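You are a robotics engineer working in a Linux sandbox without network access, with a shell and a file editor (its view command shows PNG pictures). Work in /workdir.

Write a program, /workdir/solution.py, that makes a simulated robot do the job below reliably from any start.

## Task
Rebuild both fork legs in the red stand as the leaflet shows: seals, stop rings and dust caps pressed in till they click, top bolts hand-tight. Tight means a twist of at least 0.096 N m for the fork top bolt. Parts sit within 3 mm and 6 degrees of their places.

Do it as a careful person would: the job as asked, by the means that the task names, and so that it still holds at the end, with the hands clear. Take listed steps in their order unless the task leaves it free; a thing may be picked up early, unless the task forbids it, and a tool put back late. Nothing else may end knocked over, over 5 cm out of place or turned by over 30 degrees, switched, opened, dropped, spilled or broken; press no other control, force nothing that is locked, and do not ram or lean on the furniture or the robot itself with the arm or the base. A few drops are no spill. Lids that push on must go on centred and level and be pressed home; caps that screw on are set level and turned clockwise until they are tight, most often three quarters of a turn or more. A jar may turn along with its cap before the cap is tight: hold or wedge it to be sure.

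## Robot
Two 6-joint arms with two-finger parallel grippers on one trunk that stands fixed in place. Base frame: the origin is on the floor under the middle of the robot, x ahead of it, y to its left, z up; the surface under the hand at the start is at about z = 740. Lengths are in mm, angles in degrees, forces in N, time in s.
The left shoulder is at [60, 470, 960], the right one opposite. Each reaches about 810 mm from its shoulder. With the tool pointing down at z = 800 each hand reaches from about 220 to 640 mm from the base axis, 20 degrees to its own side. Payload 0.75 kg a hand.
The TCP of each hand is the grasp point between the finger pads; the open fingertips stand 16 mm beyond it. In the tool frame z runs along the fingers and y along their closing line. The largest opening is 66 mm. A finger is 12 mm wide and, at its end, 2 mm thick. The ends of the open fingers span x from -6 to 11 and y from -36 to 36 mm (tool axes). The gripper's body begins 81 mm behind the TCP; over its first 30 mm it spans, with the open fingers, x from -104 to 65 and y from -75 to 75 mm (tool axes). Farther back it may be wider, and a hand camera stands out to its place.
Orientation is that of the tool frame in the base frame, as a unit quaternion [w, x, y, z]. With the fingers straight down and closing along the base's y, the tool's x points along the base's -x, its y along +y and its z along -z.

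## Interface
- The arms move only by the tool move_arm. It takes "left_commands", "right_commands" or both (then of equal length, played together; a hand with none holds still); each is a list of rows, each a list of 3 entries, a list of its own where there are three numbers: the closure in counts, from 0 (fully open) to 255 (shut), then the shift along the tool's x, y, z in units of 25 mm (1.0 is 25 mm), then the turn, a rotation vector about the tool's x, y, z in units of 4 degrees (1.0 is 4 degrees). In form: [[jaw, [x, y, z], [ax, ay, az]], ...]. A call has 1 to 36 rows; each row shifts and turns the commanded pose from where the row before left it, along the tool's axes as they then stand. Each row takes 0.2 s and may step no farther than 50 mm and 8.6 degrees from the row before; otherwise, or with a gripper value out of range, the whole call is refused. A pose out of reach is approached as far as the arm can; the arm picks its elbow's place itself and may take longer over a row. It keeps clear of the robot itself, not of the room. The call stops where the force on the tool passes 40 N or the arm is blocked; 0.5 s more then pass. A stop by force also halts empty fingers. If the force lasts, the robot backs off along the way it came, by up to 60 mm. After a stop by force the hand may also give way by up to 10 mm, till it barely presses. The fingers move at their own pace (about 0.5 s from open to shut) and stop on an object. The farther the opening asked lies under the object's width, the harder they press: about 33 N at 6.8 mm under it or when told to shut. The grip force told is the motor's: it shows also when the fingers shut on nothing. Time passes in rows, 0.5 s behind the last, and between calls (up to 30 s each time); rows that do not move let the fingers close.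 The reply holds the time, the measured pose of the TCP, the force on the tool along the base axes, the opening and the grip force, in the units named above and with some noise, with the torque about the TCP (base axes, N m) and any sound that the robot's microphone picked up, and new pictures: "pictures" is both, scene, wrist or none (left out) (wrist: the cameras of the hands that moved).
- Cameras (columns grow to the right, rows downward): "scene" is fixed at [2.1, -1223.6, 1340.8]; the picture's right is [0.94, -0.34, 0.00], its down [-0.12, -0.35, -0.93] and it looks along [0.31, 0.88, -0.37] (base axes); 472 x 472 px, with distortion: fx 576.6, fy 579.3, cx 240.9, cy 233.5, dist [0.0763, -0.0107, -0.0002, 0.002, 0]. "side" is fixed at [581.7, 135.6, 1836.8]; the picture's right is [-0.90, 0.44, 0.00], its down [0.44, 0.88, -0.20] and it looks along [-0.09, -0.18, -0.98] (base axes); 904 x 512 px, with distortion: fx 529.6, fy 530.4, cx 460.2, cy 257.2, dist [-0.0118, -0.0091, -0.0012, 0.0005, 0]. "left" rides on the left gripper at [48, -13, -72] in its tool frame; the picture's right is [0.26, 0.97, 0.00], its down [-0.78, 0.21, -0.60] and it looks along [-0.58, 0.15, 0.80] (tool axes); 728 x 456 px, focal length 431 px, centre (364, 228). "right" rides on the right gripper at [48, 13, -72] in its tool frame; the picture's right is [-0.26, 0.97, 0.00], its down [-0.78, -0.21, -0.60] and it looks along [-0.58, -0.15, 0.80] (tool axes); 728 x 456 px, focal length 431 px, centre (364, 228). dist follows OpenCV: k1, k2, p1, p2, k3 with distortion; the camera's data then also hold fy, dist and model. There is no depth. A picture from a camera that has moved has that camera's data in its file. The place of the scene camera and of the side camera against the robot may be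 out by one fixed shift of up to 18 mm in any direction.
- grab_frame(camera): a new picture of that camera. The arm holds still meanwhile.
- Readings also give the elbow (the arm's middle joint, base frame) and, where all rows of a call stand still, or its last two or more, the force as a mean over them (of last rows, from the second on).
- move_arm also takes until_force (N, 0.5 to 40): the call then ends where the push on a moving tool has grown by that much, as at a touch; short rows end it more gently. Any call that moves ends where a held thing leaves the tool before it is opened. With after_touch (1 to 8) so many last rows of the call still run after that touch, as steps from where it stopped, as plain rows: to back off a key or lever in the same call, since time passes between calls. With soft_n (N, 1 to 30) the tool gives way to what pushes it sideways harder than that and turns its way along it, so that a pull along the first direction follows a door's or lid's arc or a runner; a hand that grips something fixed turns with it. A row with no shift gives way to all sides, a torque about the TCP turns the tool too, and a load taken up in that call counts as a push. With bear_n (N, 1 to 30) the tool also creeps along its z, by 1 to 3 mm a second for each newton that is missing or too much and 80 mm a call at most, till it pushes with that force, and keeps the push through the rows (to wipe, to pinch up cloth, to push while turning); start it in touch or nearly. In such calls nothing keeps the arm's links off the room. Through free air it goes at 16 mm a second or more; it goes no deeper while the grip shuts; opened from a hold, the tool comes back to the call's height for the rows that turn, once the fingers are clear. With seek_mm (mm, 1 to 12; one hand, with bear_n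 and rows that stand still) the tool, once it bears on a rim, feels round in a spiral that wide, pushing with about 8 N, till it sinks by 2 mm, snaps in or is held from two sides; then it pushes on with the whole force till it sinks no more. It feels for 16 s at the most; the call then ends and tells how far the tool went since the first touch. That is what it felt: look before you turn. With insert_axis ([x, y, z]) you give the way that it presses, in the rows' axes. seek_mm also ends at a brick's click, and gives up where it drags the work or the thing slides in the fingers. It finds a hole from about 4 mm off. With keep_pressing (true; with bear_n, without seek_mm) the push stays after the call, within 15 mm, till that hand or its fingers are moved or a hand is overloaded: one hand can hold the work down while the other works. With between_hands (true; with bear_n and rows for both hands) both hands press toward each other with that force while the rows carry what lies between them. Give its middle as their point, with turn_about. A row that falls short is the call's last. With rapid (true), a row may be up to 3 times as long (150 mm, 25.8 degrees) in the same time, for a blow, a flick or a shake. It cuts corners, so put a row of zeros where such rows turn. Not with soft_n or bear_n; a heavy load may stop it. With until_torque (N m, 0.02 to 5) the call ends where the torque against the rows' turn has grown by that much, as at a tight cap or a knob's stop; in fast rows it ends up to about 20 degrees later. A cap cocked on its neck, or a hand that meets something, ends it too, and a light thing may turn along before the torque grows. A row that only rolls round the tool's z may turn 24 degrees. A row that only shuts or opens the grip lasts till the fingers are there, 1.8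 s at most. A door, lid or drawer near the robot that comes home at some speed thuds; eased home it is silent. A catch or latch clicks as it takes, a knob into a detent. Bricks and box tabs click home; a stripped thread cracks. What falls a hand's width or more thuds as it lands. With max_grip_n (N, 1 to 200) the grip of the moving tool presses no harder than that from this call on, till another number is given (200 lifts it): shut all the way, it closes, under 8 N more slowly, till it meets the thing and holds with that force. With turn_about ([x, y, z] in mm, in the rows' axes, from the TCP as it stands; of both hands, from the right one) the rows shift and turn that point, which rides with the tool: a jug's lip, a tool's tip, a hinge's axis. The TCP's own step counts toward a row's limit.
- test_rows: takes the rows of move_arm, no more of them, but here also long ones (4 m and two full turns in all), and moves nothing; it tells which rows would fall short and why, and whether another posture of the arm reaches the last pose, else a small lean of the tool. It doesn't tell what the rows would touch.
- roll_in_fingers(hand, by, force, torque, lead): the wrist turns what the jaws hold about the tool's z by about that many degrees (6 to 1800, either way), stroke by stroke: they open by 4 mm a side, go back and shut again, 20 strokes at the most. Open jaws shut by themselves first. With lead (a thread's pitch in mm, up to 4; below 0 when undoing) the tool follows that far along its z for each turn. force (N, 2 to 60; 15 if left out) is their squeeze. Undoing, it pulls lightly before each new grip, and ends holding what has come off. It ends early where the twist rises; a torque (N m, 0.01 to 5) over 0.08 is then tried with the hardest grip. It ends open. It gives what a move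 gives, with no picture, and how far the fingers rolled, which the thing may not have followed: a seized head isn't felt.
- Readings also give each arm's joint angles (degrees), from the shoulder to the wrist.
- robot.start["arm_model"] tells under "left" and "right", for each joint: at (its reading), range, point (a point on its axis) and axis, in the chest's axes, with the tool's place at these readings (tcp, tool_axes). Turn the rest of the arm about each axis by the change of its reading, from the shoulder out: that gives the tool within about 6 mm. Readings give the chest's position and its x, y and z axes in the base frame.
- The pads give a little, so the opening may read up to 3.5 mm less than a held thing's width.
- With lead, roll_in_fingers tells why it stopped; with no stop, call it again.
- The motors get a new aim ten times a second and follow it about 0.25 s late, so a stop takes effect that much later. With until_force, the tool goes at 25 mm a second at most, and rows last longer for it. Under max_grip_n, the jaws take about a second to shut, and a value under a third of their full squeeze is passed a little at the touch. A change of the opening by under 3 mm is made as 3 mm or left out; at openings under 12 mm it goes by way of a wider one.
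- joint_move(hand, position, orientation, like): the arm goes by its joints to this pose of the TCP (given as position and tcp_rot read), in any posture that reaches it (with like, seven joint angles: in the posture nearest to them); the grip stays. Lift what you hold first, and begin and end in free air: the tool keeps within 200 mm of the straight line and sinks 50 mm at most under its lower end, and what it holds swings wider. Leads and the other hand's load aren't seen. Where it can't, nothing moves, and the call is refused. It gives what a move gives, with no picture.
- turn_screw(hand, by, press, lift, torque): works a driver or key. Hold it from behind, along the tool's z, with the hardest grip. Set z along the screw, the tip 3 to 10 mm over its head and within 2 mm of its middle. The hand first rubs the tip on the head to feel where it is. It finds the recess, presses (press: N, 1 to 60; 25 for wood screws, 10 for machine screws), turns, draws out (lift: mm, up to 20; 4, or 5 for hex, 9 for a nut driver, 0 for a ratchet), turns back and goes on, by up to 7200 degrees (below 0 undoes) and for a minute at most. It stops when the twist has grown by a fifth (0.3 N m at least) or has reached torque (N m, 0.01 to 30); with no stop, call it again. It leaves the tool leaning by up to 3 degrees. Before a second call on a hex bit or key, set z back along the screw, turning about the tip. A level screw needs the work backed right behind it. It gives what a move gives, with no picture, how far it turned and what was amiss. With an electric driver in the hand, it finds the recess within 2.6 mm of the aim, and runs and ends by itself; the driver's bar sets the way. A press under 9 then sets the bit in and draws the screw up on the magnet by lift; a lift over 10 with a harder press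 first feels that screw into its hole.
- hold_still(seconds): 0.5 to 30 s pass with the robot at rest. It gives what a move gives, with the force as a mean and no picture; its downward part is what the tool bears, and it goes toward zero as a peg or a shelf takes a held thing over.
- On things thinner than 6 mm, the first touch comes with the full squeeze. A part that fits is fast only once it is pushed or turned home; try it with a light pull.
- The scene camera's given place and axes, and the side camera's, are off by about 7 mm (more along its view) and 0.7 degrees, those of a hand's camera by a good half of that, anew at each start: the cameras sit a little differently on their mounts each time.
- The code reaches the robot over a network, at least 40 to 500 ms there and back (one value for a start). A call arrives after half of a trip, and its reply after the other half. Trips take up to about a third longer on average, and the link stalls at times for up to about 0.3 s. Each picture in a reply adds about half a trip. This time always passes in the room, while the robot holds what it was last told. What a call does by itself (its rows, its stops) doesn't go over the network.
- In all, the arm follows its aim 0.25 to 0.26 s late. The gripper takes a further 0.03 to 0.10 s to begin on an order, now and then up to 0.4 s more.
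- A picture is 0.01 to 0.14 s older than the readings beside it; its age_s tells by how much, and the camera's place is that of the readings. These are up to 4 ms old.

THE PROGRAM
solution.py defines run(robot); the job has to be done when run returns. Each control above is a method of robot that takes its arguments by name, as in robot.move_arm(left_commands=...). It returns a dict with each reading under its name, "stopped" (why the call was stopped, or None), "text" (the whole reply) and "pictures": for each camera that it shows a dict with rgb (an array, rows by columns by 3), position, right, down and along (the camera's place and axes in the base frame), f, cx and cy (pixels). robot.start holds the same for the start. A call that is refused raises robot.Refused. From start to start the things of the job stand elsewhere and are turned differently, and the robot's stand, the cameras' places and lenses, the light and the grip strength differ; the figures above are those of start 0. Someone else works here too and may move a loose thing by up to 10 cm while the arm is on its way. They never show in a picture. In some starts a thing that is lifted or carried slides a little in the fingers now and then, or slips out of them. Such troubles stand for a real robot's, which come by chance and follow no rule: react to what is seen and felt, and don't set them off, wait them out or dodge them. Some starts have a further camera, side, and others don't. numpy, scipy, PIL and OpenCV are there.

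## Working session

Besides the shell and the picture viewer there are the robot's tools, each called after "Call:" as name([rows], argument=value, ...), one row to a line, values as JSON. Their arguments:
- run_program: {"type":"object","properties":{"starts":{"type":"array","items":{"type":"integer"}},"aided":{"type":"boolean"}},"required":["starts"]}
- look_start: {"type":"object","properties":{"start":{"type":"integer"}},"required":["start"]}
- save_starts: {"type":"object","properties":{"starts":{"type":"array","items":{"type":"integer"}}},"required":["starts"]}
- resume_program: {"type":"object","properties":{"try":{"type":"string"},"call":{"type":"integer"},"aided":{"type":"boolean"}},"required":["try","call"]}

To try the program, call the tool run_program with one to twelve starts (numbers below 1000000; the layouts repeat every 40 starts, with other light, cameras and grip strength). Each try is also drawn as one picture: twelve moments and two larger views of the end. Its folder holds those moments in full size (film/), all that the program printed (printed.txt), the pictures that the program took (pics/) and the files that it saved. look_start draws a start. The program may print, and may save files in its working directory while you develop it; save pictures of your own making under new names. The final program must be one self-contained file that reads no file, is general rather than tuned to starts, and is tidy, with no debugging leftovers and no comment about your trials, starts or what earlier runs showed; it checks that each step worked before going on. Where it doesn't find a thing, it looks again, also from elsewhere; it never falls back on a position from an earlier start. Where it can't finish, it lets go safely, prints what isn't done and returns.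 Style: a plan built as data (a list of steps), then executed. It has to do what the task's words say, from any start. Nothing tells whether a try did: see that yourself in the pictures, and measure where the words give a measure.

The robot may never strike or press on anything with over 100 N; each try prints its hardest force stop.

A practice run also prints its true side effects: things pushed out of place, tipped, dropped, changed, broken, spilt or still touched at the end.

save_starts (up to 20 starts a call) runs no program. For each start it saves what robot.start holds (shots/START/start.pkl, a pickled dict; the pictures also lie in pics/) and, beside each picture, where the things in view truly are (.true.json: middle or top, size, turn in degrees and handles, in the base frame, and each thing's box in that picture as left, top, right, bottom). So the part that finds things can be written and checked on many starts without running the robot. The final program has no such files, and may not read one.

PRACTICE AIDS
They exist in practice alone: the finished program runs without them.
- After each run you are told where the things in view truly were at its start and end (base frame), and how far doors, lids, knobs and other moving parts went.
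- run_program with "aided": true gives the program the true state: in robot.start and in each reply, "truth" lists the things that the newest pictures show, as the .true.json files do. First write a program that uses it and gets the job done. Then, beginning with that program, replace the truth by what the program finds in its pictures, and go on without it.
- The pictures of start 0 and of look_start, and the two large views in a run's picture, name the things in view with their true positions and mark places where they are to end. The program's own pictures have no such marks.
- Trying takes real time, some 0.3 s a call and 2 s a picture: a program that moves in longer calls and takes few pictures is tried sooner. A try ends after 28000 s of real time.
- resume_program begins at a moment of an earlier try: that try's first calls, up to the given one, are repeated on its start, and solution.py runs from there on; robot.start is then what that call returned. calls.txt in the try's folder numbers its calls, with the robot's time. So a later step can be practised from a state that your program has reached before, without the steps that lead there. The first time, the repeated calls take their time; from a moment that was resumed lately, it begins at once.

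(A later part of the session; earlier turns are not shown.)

```bash
cd /workdir; cat src/10_geometry.py | sed -n 1,168p; cat tools/dryrun.py | head -80; cat tools/ed.py
```

```text
"""Rebuilds two fork legs with two soft arms and their hand cameras.

Lengths are in mm and angles in degrees. All places are given in the frame of the kit (tray and stand), which is
found anew at each start, together with the errors of each arm's joint readings and of its camera mount.
"""
import itertools
from dataclasses import dataclass

import cv2
import numpy as np
from scipy.ndimage import maximum_filter1d
from scipy.optimize import least_squares
from scipy.spatial import ConvexHull
from scipy.spatial.distance import cdist
from scipy.spatial.transform import Rotation

# ---------------------------------------------------------------------------------------------------- geometry

X, Y, Z = np.eye(3)


def unit(v):
    v = np.asarray(v, float)
    return v / (np.linalg.norm(v, axis=-1, keepdims=True) + 1e-12)


def norm(v):
    return np.linalg.norm(v, axis=-1)


def angle_between(a, b):
    return np.degrees(np.arccos(np.clip(np.sum(unit(a) * unit(b), -1), -1, 1)))


def about(axis, degrees):
    """Rotation matrices about the coordinate axis 0, 1 or 2, for one angle or an array of them."""
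    a = np.radians(degrees)
    i, j = (axis + 1) % 3, (axis + 2) % 3
    m = np.zeros(np.shape(a) + (3, 3))
    m[..., axis, axis] = 1
    m[..., i, i] = m[..., j, j] = np.cos(a)
    m[..., j, i] = np.sin(a)
    m[..., i, j] = -np.sin(a)
    return m


def turn(vector):
    return cv2.Rodrigues(np.radians(np.asarray(vector, float)))[0]


def turn_vector(matrix):
    return Rotation.from_matrix(matrix).as_rotvec(degrees=True)


def turn_onto(a, b):
    """The shortest rotation that takes direction a to direction b."""
    return turn(unit(np.cross(a, b)) * angle_between(a, b))


def frame(position=(0, 0, 0), axes=np.eye(3)):
    position, axes = np.asarray(position, float), np.asarray(axes, float)
    m = np.zeros(np.broadcast_shapes(position.shape[:-1], axes.shape[:-2]) + (4, 4))
    m[..., :3, :3], m[..., :3, 3], m[..., 3, 3] = axes, position, 1
    return m


def frame_along(position, axis):
    """A frame whose z is the given axis."""
    z = unit(axis)
    x = unit(np.cross(Y if abs(z[1]) < 0.8 else X, z))
    return frame(position, np.c_[x, np.cross(z, x), z])


def inverse(pose):
    axes = np.swapaxes(pose[..., :3, :3], -1, -2)
    return frame(-(axes @ pose[..., :3, 3:])[..., 0], axes)


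def carry(pose, points):
    return np.asarray(points, float) @ np.swapaxes(pose[..., :3, :3], -1, -2) + (
        pose[:3, 3] if pose.ndim == 2 else pose[:, None, :3, 3])


def shifted(pose, by):
    return frame(pose[..., :3, 3] + by, pose[..., :3, :3])


def blend(a, b, share):
    return frame(a[:3, 3] + share * (b[:3, 3] - a[:3, 3]),
                 a[:3, :3] @ turn(share * turn_vector(a[:3, :3].T @ b[:3, :3])))


def leaning(heading, tilt, roll):
    """Tool axes: the fingers lean from straight down toward a heading; at roll 180 the camera is on top."""
    return about(2, heading) @ about(1, 180 - np.asarray(tilt, float)) @ about(2, roll)


def circle(radius, height=0.0, count=24):
    a = np.arange(count) * 2 * np.pi / count
    return np.c_[radius * np.cos(a), radius * np.sin(a), np.full(count, float(height))]


# ---------------------------------------------------------------------------------------------------- the robot's build

HANDS = ("left", "right")
SIDE = {"left": 1, "right": -1}
SHOULDER = {hand: np.array([60.0, 470 * SIDE[hand], 960]) for hand in HANDS}
UPPER_ARM, FOREARM, WRIST_TO_TCP = np.array([60.0, 0, 300]), 300.0, 199.7
READING_SIGN = {"left": np.array([-1.0, 1, 1, -1, 1, -1]), "right": np.ones(6)}
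JOINT_LOW = np.array([-120.0, -95, 24, -170, 9, -170])
JOINT_HIGH = np.array([120.0, 66, 165, 170, 118, 170])
FULL_GAP = 66.0


def forward(q):
    """Tool pose, elbow and wrist for joint angles, from the shoulder."""
    q = np.asarray(q, float)
    upper = about(2, q[..., 0]) @ about(1, q[..., 1])
    fore = upper @ about(1, q[..., 2])
    elbow = upper @ UPPER_ARM
    wrist = elbow + FOREARM * fore[..., 2]
    axes = fore @ about(2, q[..., 3]) @ about(1, q[..., 4]) @ about(2, q[..., 5])
    return frame(wrist + WRIST_TO_TCP * axes[..., 2], axes), elbow, wrist


def backward(pose):
    """Joint angles (elbow up, wrist bent forward) for tool poses given from the shoulder."""
    axes = pose[..., :3, :3]
    w = pose[..., :3, 3] - WRIST_TO_TCP * axes[..., 2]
    upper, d = norm(UPPER_ARM), norm(w)
    waist = np.degrees(np.arctan2(w[..., 1], w[..., 0]))
    slope = np.degrees(np.arctan2(norm(w[..., :2]), w[..., 2]))
    at_shoulder = np.degrees(np.arccos(np.clip((upper ** 2 + d * d - FOREARM ** 2) / (2 * upper * d), -1, 1)))
    at_wrist = np.degrees(np.arccos(np.clip((FOREARM ** 2 + d * d - upper ** 2) / (2 * FOREARM * d), -1, 1)))
    shoulder = slope - at_shoulder - np.degrees(np.arctan2(UPPER_ARM[0], UPPER_ARM[2]))
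    m = np.swapaxes(about(2, waist) @ about(1, slope + at_wrist), -1, -2) @ axes
    return np.stack([waist, shoulder, slope + at_wrist - shoulder,
                     np.degrees(np.arctan2(m[..., 1, 2], m[..., 0, 2])),
                     np.degrees(np.arccos(np.clip(m[..., 2, 2], -1, 1))),
                     np.degrees(np.arctan2(m[..., 2, 1], -m[..., 2, 0]))], -1)


def joint_room(q):
    """How many degrees the tightest joint has left; below 0 the pose is out of reach."""
    return np.minimum(q - JOINT_LOW, JOINT_HIGH - q).min(-1)


def jacobian(q):
    """Shift (mm) and turn (degrees) of the tool for a degree of each joint."""
    poses = forward(np.vstack([q, q + 1e-3 * np.eye(6)]))[0]
    return 1e3 * np.c_[poses[1:, :3, 3] - poses[0, :3, 3], turn_vector(poses[1:, :3, :3] @ poses[0, :3, :3].T)].T


def finger_balls(gap):
    """Balls (x, y, z, radius) on the faces of both fingers, in the tool frame."""
    tip = np.array([[-1.3, 0, 15.8], [8.5, 0, 15.8], [8.5, 2.2, 15.8], [-1.3, 2.2, 15.8]])
    root = np.array([[-24.0, 6, -47], [24, 6, -47], [21, 27, -47], [-21, 27, -47]])
    rings = [tip + (root - tip) * share for share in (0, 0.08, 0.17, 0.3, 0.45, 0.62, 0.8, 1)]
    one = np.vstack(rings + [(ring + np.roll(ring, 1, 0)) / 2 for ring in rings[3:]])
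    one = np.vstack([np.c_[one, np.zeros(len(one))], [[x, 16, -56, 12] for x in (-16, 0, 17)]]) + [0, gap / 2, 0, 0]
    return np.vstack([one, one * [1, -1, 1, 1]])


BODY_BALLS = np.array(
    [[x, y, -87, 14] for x in (-9, 9) for y in range(-63, 64, 21)]
    + [[x, y, z, 13] for x, z in ((-32, -91), (-52, -98), (-72, -102), (-93, -106), (-102, -112)) for y in (-12, 12)]
    + [[x, y, z, 13] for x, z in ((30, -90), (48, -83), (52, -100), (32, -112)) for y in (-18, 0, 18)]
    + [[0, 0, z, 34] for z in (-125, -155, -185, -205)], float)
"""logic and reach test without vision or physics"""
exec(open('/workdir/tools/fakebot.py').read())
import collections,traceback
KIND={'spring spacer':'spacer','fork oil seal':'seal','fork dust cap':'cap','fork top bolt':'bolt'}
def parts_of(k):
    d=kit(k); P=[Part(kind,holder_pose(kind,h)) for h in HANDS for kind in HOLDERS]+[Part('driver',frame(DRIVER_HOME))]
    for t in truth(k):
        if t['name'] in KIND:
            c=np.array(t['centre'])-d; R=np.eye(3)
            if t['tilt']>50: R=about(2,t['yaw']+90)@about(1,t['tilt'])
            elif t['tilt']>1: R=about(1,-t['tilt']) if c[0]<400 else about(1,t['tilt'])
            P.append(Part(KIND[t['name']],frame(c,R)))
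    rng=np.random.default_rng(k)
    for kind in ('cap','bolt','seal','spacer'):
        while sum(p.kind==kind for p in P)<2:
            c=np.array([rng.uniform(320,480),rng.uniform(-460,-110),0]); c[2]=floor_at(c[:2])-SHAPES[kind].bottom
            r=Room(); r.parts=P
            if r.distance(c[None]+Z*25+circle(30))[0:].min()>16 and not any(taken(c+e,P) for e in circle(32)) and abs(abs(c[1])-385)>32: P.append(Part(kind,frame(c)))
    return P
class Dry(FakeBot):
    def move_arm(s,**kw):
        r=super().move_arm(**kw)
        for h in HANDS:
            if s.jaw[h]==255: r[h+'_finger_gap']=s.width[h]
        if s.snap: r['text']='heard: snap'; s.snap=False
        return r
def dry(k,verbose=False):
    d=kit(k); bot=Dry(k); bot.width={h:25.3 for h in HANDS}; bot.snap=False; m=Mechanic(bot); t0=time.time(); g=globals(); notes=[]
    for h in HANDS: m.calibrations[h]=Calibration(m.arms[h],d+[4,0,0])
    m.room.put_robot(-d); m.room.parts=parts_of(k)
    g['anchor']=lambda *a,**k:True; g['fit_together']=lambda v,kn,s,p,*a:p; g['refit']=lambda v,kind,p,*a,**k:(Part(kind,p),.55)
    View.__init__=lambda s,arm,p:s.__dict__.update(arm=arm,camera=arm.pose@arm.mount)
    m.find_in_hand=lambda *a:True; m.search=lambda *a:None; View.shows=lambda s,p,*a:np.ones(len(p),bool); m.find_cap=lambda *a:True
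    grip=m.grip
    def grip2(arm,part): bot.width[arm.hand]=HANDLING[part.kind].width-1; grip(arm,part)
    m.grip=grip2
    def push(s,point,forces): bot.snap=len(forces)>1
    Arm.push=push
    def inspect(arm,part):
        leg=LEG[arm.hand]; kind=part.kind
        if kind=='tube': m.room.columns[arm.hand,'tube']=(leg,13,TUBE_TOP)
        m.views_of(arm,leg+Z*mouth_of(arm.hand,'cap' if kind=='tube' else kind)[0].top,35 if kind in OUT_IN_THE_OPEN else 65)
        if kind in('cap','seal') and not m.tamp(arm,Part(kind,frame(leg+Z*(mouth_of(arm.hand,kind)[0].top+3),about(0,20)))): notes.append('untamped '+arm.hand[0]+kind)
        if kind=='cap': m.cap_height[arm.hand]=965; m.room.columns[arm.hand,'cap']=(leg,20,CAP_TOP)
        if kind=='bolt': m.room.columns[arm.hand,'tube']=(leg,13,TUBE_TOP+19)
        m.fitted.add((arm.hand,kind)); return True
    m.inspect=inspect; relay=m.relay
    def relay2(arm,part,*a): notes.append('relay '+part.kind); return relay(arm,part,*a)
    m.relay=relay2; plan=m.plan_strokes; state={}
    def plan2(arm):
        r=plan(arm); bot.width={arm.hand:18.3,arm.other.hand:25.3}; state['z']=1069.; notes.append('strokes %s tilt %.0f roll %s %d..%d'%(arm.hand[0],angle_between(r[1][:3,2],-Z),r[1][2,0]>0,r[2],r[3])); return r
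    m.plan_strokes=plan2
    def mb(arm,b): state['z']=max(state['z']-.4,1067.5); return frame(LEG[arm.hand]+Z*state['z'],b[:3,:3])
    m.measure_bolt=mb; watch=m.watch
    def watch2(arm,t):
        r=watch(arm,t)
        if len(r)<2: notes.append('unwatched '+arm.hand[0]+'-'+arm.held.kind)
        return r
    m.watch=watch2; move=bot.move_arm; worst=[99,None]
    for step in make_plan(m):
        t=bot.t; c=time.time()
        try:
            for a in step.actions: a(m,step.leg,step.kind)
        except Trouble as e:
            notes.append('%s-%s: %s'%(step.leg[0],step.kind,e))
            if verbose: traceback.print_exc()
            for a in m.arms.values(): a.held=None; a.claims=[]
            try: recover(m)
            except Trouble as e: notes.append('RECOVER %s'%e)
        if verbose: print(step.leg,step.kind,'%.0f s, cpu %.1f'%(bot.t-t,time.time()-c))
    print(k,d[:2].astype(int),'sim %.0f calls %d pics %d cpu %.0f'%(bot.t,bot.calls,bot.pics,time.time()-t0),'; '.join(notes),flush=True)
if sys.argv[0].endswith('dryrun.py'):
    for k in sys.argv[1:]:
        if k!='-v': dry(int(k),'-v' in sys.argv)
def sub(path,old,new):
    path=path if path.startswith('/') else '/workdir/'+path
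    s=open(path).read(); assert s.count(old)==1,(path,s.count(old),old[:60]); open(path,'w').write(s.replace(old,new))
def between(path,first,last,new):
    path=path if path.startswith('/') else '/workdir/'+path
    s=open(path).read(); a=s.index(first); b=len(s) if last is None else s.index(last,a+1); open(path,'w').write(s[:a]+new+s[b:])
```

```bash
cd /workdir; cat src/40_vision.py
```

```text
# ---------------------------------------------------------------------------------------------------- pictures

NOMINAL_MOUNT = {
    hand: frame([48.3, -12.7 * s, -72.6], Rotation.from_matrix(
        [[0.256 * s, -0.7757, -0.5768], [0.9667, 0.2054 * s, 0.1529 * s], [0, -0.5967, 0.8024]]).as_matrix())
    for hand, s in SIDE.items()}
FINGER_HULL = ConvexHull(
    [[-1.3, -0.1, 15.8], [8.5, -0.1, 15.8], [8.5, 2.2, 15.8], [-1.3, 2.2, 15.8], [-17.8, 4.5, -30], [15.7, 3.5, -20],
     [15.7, 17.7, -20], [-15, 21, -30]] + [[x, y, z] for x, z in ((-27, -52), (24, -42), (28, -52)) for y in (4, 27)]
).equations
HAND_HULL = ConvexHull([[x, y, z] for x, w, z in ((-30, 75, -60), (30, 75, -60), (-115, 22, -95), (65, 30, -72),
                                                 (-115, 22, -120), (65, 30, -120), (-35, 35, -230), (35, 35, -230))
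                        for y in (-w, w)]).equations


def crosses(hull, eye, points, margin):
    """Whether the line from the eye to each point passes through a convex body, grown by a margin."""
    start = hull[:, :3] @ eye + hull[:, 3] - margin
    rate = (points - eye) @ hull[:, :3].T
    with np.errstate(divide="ignore", invalid="ignore"):
        t = -start / rate
    return np.where(rate < 0, t, 0).max(1, initial=0) < np.where(rate >= 0, t, 1).min(1, initial=1)


class View:
    """One picture of a hand camera, with the posture of both arms at that moment."""

    def __init__(self, arm, picture):
        self.arm, self.q, self.gap = arm, arm.q.copy(), arm.gap
        self.other_q, self.other_gap = arm.other.q.copy(), arm.other.gap
        self.rgb, self.focal = picture["rgb"], picture["f"]
        self.middle = np.array([picture["cx"], picture["cy"]], float) - 0.5
        self.image = packed(cv2.GaussianBlur(np.sqrt(self.rgb / np.float32(256)), (0, 0), 0.7), np.uint16)
        self.camera, self.mask, self.paints = arm.pose @ arm.mount, None, None

    @property
    def tool(self):
        return self.camera @ inverse(self.arm.mount)

    def move(self, by):
        """Corrects the camera's place, and that of its arm with it."""
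        self.camera, self.arm.base = shifted(self.camera, by), self.arm.base + by

    def pixels(self, seen):
        """Pixels of points that are given in the camera's frame."""
        return self.middle + self.focal * seen[..., :2] / np.maximum(seen[..., 2:], 1.0)

    def project(self, points):
        return self.pixels(carry(inverse(self.camera), points))

    def rays(self, pixels):
        flat = (np.atleast_2d(pixels) - self.middle) / self.focal
        return unit(np.c_[flat, np.ones(len(flat))] @ self.camera[:3, :3].T)

    def in_frame(self, points, border=5):
        seen = carry(inverse(self.camera), points)
        uv = self.pixels(seen)
        return (seen[:, 2] > 12) & np.all(uv > border, 1) & np.all(uv < np.array(self.rgb.shape[1::-1]) - border, 1)

    def shows(self, points, bodies=(), margin=0.8, border=5):
        """Which points are in the picture and hidden neither by a hand nor by one of the bodies (shape, pose)."""
        clear, eye = self.in_frame(points, border), self.camera[:3, 3]
        for tool, gap, own in ((self.tool, self.gap, True), (self.arm.other.pose_at(self.other_q), self.other_gap, False)):
            local, origin = carry(inverse(tool), points[clear]), carry(inverse(tool), eye)
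            hidden = np.zeros(len(local), bool) if own else crosses(HAND_HULL, origin, local, 3)
            for mirror in ([1, 1, 1], [1, -1, 1]):
                hidden |= crosses(FINGER_HULL, origin * mirror - Y * gap / 2, local * mirror - Y * gap / 2, margin)
            clear[clear] = ~hidden
        for shape, pose in bodies:
            clear[clear] = ~shape.hides(carry(inverse(pose), eye), carry(inverse(pose), points[clear]))
        return clear

    def open_mask(self):
        """White where the picture looks past both hands, else black."""
        if self.mask is None:
            rows, columns = self.rgb.shape[:2]
            pixels = np.stack(np.meshgrid(np.arange(3.5, columns, 8), np.arange(3.5, rows, 8)), -1)
            clear = self.shows(self.camera[:3, 3] + 600 * self.rays(pixels.reshape(-1, 2)), margin=2, border=0)
            self.mask = np.kron(clear.reshape(pixels.shape[:2]), np.full((8, 8), 255)).astype(np.uint8)
        return self.mask


def packed(image, whole_type):
    return np.rint(image * np.iinfo(whole_type).max).astype(whole_type)


def sample(image, pixels):
    """An image's values at some pixels; those of a packed image run from 0 to 1."""
    flat = np.asarray(pixels, np.float32).reshape(-1, 2)
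    rows = max(1, -(-len(flat) // 4096))
    padded = np.resize(flat, (rows * 4096, 2)).reshape(rows, 4096, 2) if rows > 1 else flat[None]
    values = cv2.remap(image, padded, None, cv2.INTER_LINEAR, borderMode=cv2.BORDER_REPLICATE)
    values = values / np.float32(np.iinfo(image.dtype).max if image.dtype.kind == "u" else 1)
    return values.reshape((-1,) + image.shape[2:])[:len(flat)].reshape(np.shape(pixels)[:-1] + image.shape[2:])


# ---------------------------------------------------------------------------------------------------- fitting edges

EDGE_STEP = 0.5
FAINT_EDGE = 0.3


class Edges:
    """Edge points of a model in one view. place(x) gives the model's frame in the camera's for parameters x.

    The outline of a dark coil is closed by taking the darkest colour over one pitch.
    """

    def __init__(self, view, points, tangents, place, pitch=0.0):
        self.view, self.points, self.tangents, self.place, self.pitch = view, points, tangents, place, pitch

    def measure(self, x, reach):
        """Normal shift of each point per parameter, and the edge strength along its normal."""
        view, pose = self.view, self.place(x)
        uv = view.pixels(carry(pose, self.points))
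        step = 100 * (view.pixels(carry(pose, self.points + 0.01 * self.tangents)) - uv)
        along = unit(step)
        normal = along[:, ::-1] * [1, -1]
        nudged = np.array([self.place(x + 0.01 * e) for e in np.eye(len(x))])
        rates = 100 * ((view.pixels(carry(nudged, self.points)) - uv) * normal).sum(-1).T
        offsets = np.arange(-reach - 1, reach + 1.1, EDGE_STEP)
        line = uv[:, None] + offsets[:, None] * normal[:, None]
        if self.pitch:
            step = step * self.pitch * np.abs(self.tangents[:, 2:])
            colours = np.min([sample(view.image, line + k * step[:, None]) for k in np.linspace(-0.55, 0.55, 12)], 0)
        else:
            colours = np.mean([sample(view.image, line + k * along[:, None]) for k in (-1.2, 0, 1.2)], 0)
        return rates, 16 * norm(colours[:, 4:] - colours[:, :-4])


def edge_peaks(strength):
    """Where along each normal the strength has a peak, in steps, and how trustworthy that peak is."""
    before, here, after = np.roll(strength, 1, 1), strength, np.roll(strength, -1, 1)
    peak = (here >= before) & (here > after) & (here > FAINT_EDGE)
    peak[:, [0, -1]] = False
    place = np.arange(strength.shape[1]) + 0.5 * (before - after) / np.minimum(before - 2 * here + after, -1e-6)
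    return place, peak * here / (here + 1.0)


def search_edges(rates, trust, centre, spread, random):
    """The change of the parameters that lays most model points on edges, by a narrowing random search."""
    picked = np.linspace(0, len(rates) - 1, min(len(rates), 300)).astype(int)
    rates, trust, middle = rates[picked].astype(np.float32), trust[picked].astype(np.float32), trust.shape[1] // 2
    rows = np.arange(len(rates)) * trust.shape[1]
    stiffness = (rates * spread).T @ (rates * spread) / len(rates)
    trials = np.vstack([np.zeros(len(spread)), centre + spread * random.normal(size=(3000, len(spread)))])
    width = np.sqrt(np.trace(stiffness))
    for keep in (60, 30, 12, 4, 1):
        width = max(width / 2.2, 0.8)
        steps = np.arange(-int(3 * width / EDGE_STEP), int(3 * width / EDGE_STEP) + 1)
        table = np.max([np.roll(trust, k, 1) * np.exp(-0.5 * (k * EDGE_STEP / width) ** 2) for k in steps], 0)
        table[:, [0, -1]] = 0
        index = np.clip(np.rint(trials.astype(np.float32) @ rates.T / EDGE_STEP).astype(int) + middle, 0, 2 * middle)
        score = table.ravel()[index + rows].mean(1) - 0.004 * (((trials - centre) / spread) ** 2).sum(1)
        best = trials[np.argsort(-score)[:keep]]
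        scatter = np.linalg.cholesky(np.linalg.inv(stiffness * 4 / width ** 2 + 4 * np.eye(len(spread))))
        trials = np.vstack([best, np.repeat(best, 1200 // keep, 0)
                            + spread * (random.normal(size=(1200 // keep * keep, len(spread))) @ scatter.T)])
    return best[0]


def fit_edges(model, spread, reaches=(12, 4, 2), start=None):
    """Fits parameters (0 give or take spread) so that the edges of model(x) meet those in the pictures.

    Gives the parameters, the share of model points that met an edge, and their number.
    """
    spread, random = np.asarray(spread, float), np.random.default_rng(0)
    x = np.zeros(len(spread)) if start is None else np.array(start, float)
    for reach in reaches:
        measured = [edges.measure(x, reach) for edges in model(x) if len(edges.points)]
        if sum(len(rates) for rates, _ in measured) < 12:
            return x, 0.0, 0
        rates = np.vstack([m[0] for m in measured])
        place, trust = edge_peaks(np.vstack([m[1] for m in measured]))
        place = (place - place.shape[1] // 2) * EDGE_STEP
        change = search_edges(rates, trust, -x, spread, random) if reach > 4 else np.zeros(len(x))
        for window in (min(reach / 2, 1.8), 1.0, 0.7, 0.7):
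            apart = place - (rates @ change)[:, None]
            weight = trust / (1 + (apart / window) ** 2) ** 2
            pick = (np.arange(len(rates)), weight.argmax(1))
            w = weight[pick] * min(1.0, 300 / len(rates)) ** 0.5 / 0.5
            change = np.linalg.solve((rates.T * w) @ rates + np.diag(spread ** -2.0),
                                     rates.T @ (w * place[pick]) - x / spread ** 2)
        x = x + change
    met = (trust[pick] > 0) & (np.abs(apart[pick]) < 1.0)
    return x, met.mean(), int(met.sum())


def nudge(x):
    return frame(x[:3], turn(x[3:6]))


def body_edges(view, shape, pose, others, place, stretch=np.eye(3)):
    """The edges of a body at a pose that the view shows, but for those right before the lens."""
    eye = carry(inverse(pose), view.camera[:3, 3])
    points, tangents = shape.edges(eye)
    points = points @ stretch
    clear = view.shows(carry(pose, points), others) & (norm(points - eye) > 50)
    return Edges(view, points[clear], tangents[clear], place, shape.pitch)


def fit_body(views, shape, pose, spread, pivot=None, others=(), reaches=(12, 4, 2), stretch=np.eye(3)):
    """Refines a body's pose. It may shift and turn by about spread along the axes of the pivot frame."""
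    pivot = frame(pose[:3, 3]) if pivot is None else pivot
    local = inverse(pivot) @ pose

    def model(x):
        for view in views:
            ahead = inverse(view.camera) @ pivot
            yield body_edges(view, shape, pivot @ nudge(x) @ local, others,
                             lambda y, ahead=ahead: ahead @ nudge(y) @ local, stretch)

    x, share, count = fit_edges(model, spread, reaches)
    return pivot @ nudge(x) @ local, share, count


def anchor(view, shape, pose, others=(), slack=1.3):
    """Corrects a view's place, by about slack, from a body whose pose is known. Tells whether that body was seen."""
    found, share, count = fit_body([view], shape, pose, [slack, slack, 0.9, 0.01, 0.01, 0.01], others=others,
                                   reaches=(12, 4, 2) if slack < 2 else (36, 12, 4, 2))
    seen = share > (0.4 if slack < 2 else 0.55) and count > 20
    if seen:
        view.move(pose[:3, 3] - found[:3, 3])
    return seen


def fit_together(views, known, shape, pose, spread, pivot, stretch=np.eye(3)):
    """Refines the places of all views and the pose of a body at once, against a known body (shape, pose)."""
    local, firsts = inverse(pivot) @ pose, [view.camera for view in views]

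    def model(x):
        body = pivot @ nudge(x) @ local
        for k, view in enumerate(views):
            def ahead(y, k=k):
                return inverse(shifted(firsts[k], y[6 + 3 * k:9 + 3 * k]))

            view.camera = inverse(ahead(x))
            yield body_edges(view, shape, body, [known], lambda y, ahead=ahead: ahead(y) @ pivot @ nudge(y) @ local, stretch)
            yield body_edges(view, *known, [(shape, body)], lambda y, ahead=ahead: ahead(y) @ known[1])

    x, _, _ = fit_edges(model, np.r_[spread, np.full(3 * len(views), 0.7)], (3, 2))
    for k, view in enumerate(views):
        view.camera = firsts[k]
        view.move(x[6 + 3 * k:9 + 3 * k])
    return pivot @ nudge(x) @ local
```

```bash
cd /workdir; cat tools/rec.py; cat tools/st.sh; ls runs | tail -30; for r in runs/044_*; do echo $r; tools/st.sh $(basename $r) 1 'inspect|refit.*seal|tamp' | head -14; done 2>&1 | cut -c1-200 | head -90
```

```text
from dev import *
def record(run,ids=None):
    V={}
    with open(f'/workdir/runs/{run}/record.pkl','rb') as f:
        while True:
            try: s=pickle.load(f)
            except Exception: break
            if ids is None or s['id'] in ids:
                v=fake(cv2.imdecode(s['png'],1),s['camera'],s['mount'],s['gap'],s['other_tool'],s['other_gap']); v.s=s; v.id=s['id']; V[s['id']]=v
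    return V
def crop(v,centre,size=40,px=300,gamma=.75):
    uv=v.project(np.array([centre],float))[0]; d=norm(v.camera[:3,3]-centre); r=size*430/d
    M=np.array([[px/2/r,0,px/2-uv[0]*px/2/r],[0,px/2/r,px/2-uv[1]*px/2/r]])
    im=cv2.warpAffine((255*(v.rgb/255.)**gamma).astype(np.uint8),M,(px,px),flags=cv2.INTER_CUBIC)
    cv2.putText(im,'v%d n%d'%(v.id,v.s['n']),(3,14),0,.45,(255,255,0),1); return im
if __name__=='__main__':
    run=sys.argv[1]; c=[float(x) for x in sys.argv[2].split(',')]; ids=[int(x) for x in sys.argv[3:]]
    V=record(run,ids); mont([crop(V[i],np.array(c[:3]),*c[3:4]) if c[0] else cv2.resize(V[i].rgb,None,fx=.6,fy=.6,interpolation=cv2.INTER_AREA) for i in ids],4 if c[0] else 3,'/workdir/view/a.png')
#!/bin/bash
# st.sh run stepindex pattern : lines of one step that match
f=/workdir/runs/$1/log.txt
awk -v k=$2 '$3=="STEP"{on=($4==k)} on' $f | grep -E "$3" | grep -v -E '!! stops so far: [0-9]+, the hardest at [0-9]+ N$' | sed -e 's/, /,/g' -e 's/  */ /g' -e 's/stops so far[^|]*//' -e 's/; the commanded pose.*//' -e 's/\.0\b//g' -e 's/ bases.*//' -e 's/ yaw [-0-9.]*$//' -e 's/| q \[[^]]*\]//' -e 's/ -> None//' -e 's/,57\.[0-9]\]/]/g' | awk '{$2="";print}' | cut -c1-${W:-170}
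039_start0
039_start10
039_start3
040_start10
040_start22
040_start28
040_start3
041_start0
041_start22
042_start0
042_start1
042_start12
042_start15
042_start19
042_start25
042_start5
042_start7
043_start1
044_start12
044_start19
044_start28
044_start29
044_start4
044_start6
045_start6
046_start6
047_start6
048_start6
049_start6
050_start6
runs/044_start12
105  refit (v44) seal -> (seal@[470.9,-427.8,744.7]^[-0.7,-0.4] 0.80) TRUE [471,-428,745] tilt 0
107  refit (v45) seal -> (seal@[470.6,-428.2,744.7]^[-0.5,-0.6] 0.75) TRUE [471,-428,745] tilt 0
136  > inspect right seal@[465.1,-60.5,961.5]^[2,3.2]
138  refit (v55 v56) seal -> (seal@[465.3,-60.2,959.6]^[5.6,11.1,55.9] 0.79) TRUE [465,-60,960] tilt 13
138  refit (v55 v56) seal -> (seal@[463.8,-59.7,964]^[17.5,7.6,54] 0.69) TRUE [465,-60,960] tilt 13
138  refit (v55 v56) seal -> (seal@[465.3,-60.2,959.6]^[5.6,11,56] 0.79) TRUE [465,-60,960] tilt 13
138  > tamp right seal@[465.3,-60.2,959.6]^[5.6,11.1,55.9]
150  < tamp -> True
150  > inspect right seal@[465.3,-60.2,959.6]^[5.6,11.1,55.9]
152  refit (v58) seal -> (seal@[465.9,-60,962.5]^[18.1,-2.9,54.3] 0.57) TRUE [465,-60,948] tilt 0
152  refit (v58) seal -> (seal@[466.3,-60.4,961.9]^[17.1,-6.1,54.4] 0.58) TRUE [465,-60,948] tilt 0
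152  refit (v58) seal -> (seal@[463.8,-60.5,952.5]^[15.3,2.7,55.1] 0.55) TRUE [465,-60,948] tilt 0
152  refit (v58) seal -> (seal@[465.7,-60.3,947.3]^[2.3,-0.5] 0.57) TRUE [465,-60,948] tilt 0
152  < inspect -> True
runs/044_start19
99  refit (v44) seal -> (seal@[322.9,-72.8,753.2]^[-1.2,-0.1] 0.84) TRUE [322,-73,754] tilt 0
101  refit (v45) seal -> (seal@[323.1,-72.7,753]^[-1.2,-0.1] 0.83) TRUE [322,-73,754] tilt 0
126  > inspect left seal@[464.9,61.7,959.5]^[5,-2,57]
128  refit (v57 v58) seal -> (seal@[460.9,60.7,950.1]^[32.1,-5.8,47.1] 0.58) TRUE [464,60,953] tilt 59
128  refit (v57 v58) seal -> (seal@[465.2,60.4,953.1]^[2.9,-3.8] 0.30) TRUE [464,60,953] tilt 59
128  refit (v57 v58) seal -> (seal@[467.1,59.7,956.3]^[17,2.9,54.7] 0.42) TRUE [464,60,953] tilt 59
128  refit (v57) seal -> (seal@[464.3,60.1,948.5]^[-2,0.2] 0.25) TRUE [464,60,953] tilt 59
128  < inspect -> False
runs/044_start28
111  refit (v45) seal -> (seal@[296.3,-351.8,753.7]^[-0.3,-0.1] 0.82) TRUE [296,-352,754] tilt 0
113  refit (v46) seal -> (seal@[296,-351.7,753.7]^[0.1,-0.6] 0.75) TRUE [296,-352,754] tilt 0
136  > inspect right seal@[465.4,-59,958.9]^[1,-1.3]
138  refit (v56 v57) seal -> (seal@[465,-59.7,959.6]^[14.1,2,55.5] 0.72) TRUE [465,-60,960] tilt 14
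138  refit (v56 v57) seal -> (seal@[465.3,-59,958.8]^[13.4,0.5,55.7] 0.70) TRUE [465,-60,960] tilt 14
138  refit (v56 v57) seal -> (seal@[467,-58.1,959.3]^[0.9,0.8] 0.55) TRUE [465,-60,960] tilt 14
138  > tamp right seal@[465,-59.7,959.6]^[14.1,2,55.5]
151  < tamp -> True
151  > inspect right seal@[465,-59.7,959.6]^[14.1,2,55.5]
153  refit (v59) seal -> (seal@[465.8,-59.7,962.4]^[18.1,4.8,54.2] 0.60) TRUE [465,-60,948] tilt 0
153  refit (v59) seal -> (seal@[466.5,-59.3,960.7]^[14,10.7,54.5] 0.58) TRUE [465,-60,948] tilt 0
153  refit (v59) seal -> (seal@[463.6,-59.6,952.4]^[15.4,-2.2,55.1] 0.53) TRUE [465,-60,948] tilt 0
153  < inspect -> True
153  < inspect -> True
runs/044_start29
117  refit (v54) seal -> (seal@[281.3,-222.9,750.4]^[-18.9,-1,54.1] 0.76) TRUE [281,-223,751] tilt 21
119  refit (v55) seal -> (seal@[281.4,-222.7,751]^[-19.2,-0.7,54] 0.76) TRUE [281,-223,751] tilt 21
137  > inspect right seal@[464.4,-59.2,962.6]^[-5.1,0]
139  refit (v65 v66) seal -> (seal@[466.3,-60.3,958.2]^[16.7,-12.6,53.3] 0.66) TRUE [465,-60,952] tilt 35
139  refit (v65 v66) seal -> (seal@[465.8,-60,961.2]^[11.7,0.4,56.1] 0.57) TRUE [465,-60,952] tilt 35
139  refit (v65 v66) seal -> (seal@[466.3,-60.3,958.2]^[16.7,-12.6,53.4] 0.66) TRUE [465,-60,952] tilt 35
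139  > tamp right seal@[466.3,-60.3,958.2]^[16.7,-12.6,53.3]
152  < tamp -> True
152  > inspect right seal@[466.3,-60.3,958.2]^[16.7,-12.6,53.3]
154  refit (v68) seal -> (seal@[465.7,-58.9,959.8]^[11.3,6.6,55.8] 0.56) TRUE [465,-60,952] tilt 32
154  refit (v68) seal -> (seal@[464.9,-59.6,952.3]^[28.4,-10.9,48.6] 0.66) TRUE [465,-60,952] tilt 32
154  refit (v68) seal -> (seal@[465.4,-58.6,960.2]^[1.6,9.4,56.5] 0.57) TRUE [465,-60,952] tilt 32
154  < inspect -> True
154  < inspect -> True
runs/044_start4
110  refit (v50) seal -> (seal@[416.3,-470.5,744.6]^[-0.2,-0.1] 0.85) TRUE [416,-470,745] tilt 0
112  refit (v51) seal -> (seal@[416.4,-470.4,744.7]^[-0.3,-0.3] 0.83) TRUE [416,-470,745] tilt 0
123  > inspect right seal@[467.3,-62.2,990.8]^[-0.2,0.5]
125  refit (v55 v56) seal -> (seal@[465.8,-61.6,979]^[4.2,-11.4,56] 0.16) TRUE far
125  refit (v55 v56) seal -> (seal@[463.8,-63.8,985.4]^[-11.3,9.1,55.4] 0.17) TRUE far
125  refit (v55 v56) seal -> (seal@[466.2,-60.7,990]^[0.4,-12.2,56] 0.15) TRUE far
125  refit (v55) seal -> (seal@[464.3,-60.2,947.3]^[0.1,-1] 0.19) TRUE far
125  < inspect -> False
171  refit (v73) seal -> (seal@[415.8,-469.7,744.6]^[0.4,-0.6] 0.86) TRUE [415,-469,745] tilt 0
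173  refit (v74) seal -> (seal@[415.7,-469.5,745]^[-0.2,-0.2] 0.84) TRUE [415,-469,745] tilt 0
195  > inspect right seal@[466.1,-59.2,959.2]^[0.8,-0.2]
197  refit (v84 v85) seal -> (seal@[465,-59.9,954.8]^[0.9,-1.5] 0.63) TRUE [465,-60,948] tilt 0
197  refit (v84 v85) seal -> (seal@[466.8,-58,953.3]^[13.8,16.2,53.2] 0.65) TRUE [465,-60,948] tilt 0
197  refit (v84 v85) seal -> (seal@[465.8,-58.7,955.6]^[15.9,16,52.7] 0.65) TRUE [465,-60,948] tilt 0
runs/044_start6
103  refit (v44) seal -> (seal@[291.7,97.5,754.5]^[0.1,0.2] 0.80) TRUE [292,98,754] tilt 0
105  refit (v45) seal -> (seal@[291.8,97.5,754.9]^[0.1,0.1] 0.78) TRUE [292,98,754] tilt 0
132  > inspect left seal@[465.7,60.2,958.1]^[-1.1,-1.4]
134  refit (v57 v58) seal -> (seal@[465,59.9,954.8]^[-0.1,0.5] 0.61) TRUE [465,60,948] tilt 0
134  refit (v57 v58) seal -> (seal@[464.8,61.1,952.5]^[4.7,-10.9,56.1] 0.57) TRUE [465,60,948] tilt 0
134  refit (v57 v58) seal -> (seal@[465.4,61.4,952.5]^[-10.5,-9.3,55.5] 0.54) TRUE [465,60,948] tilt 0
134  < inspect -> True
```

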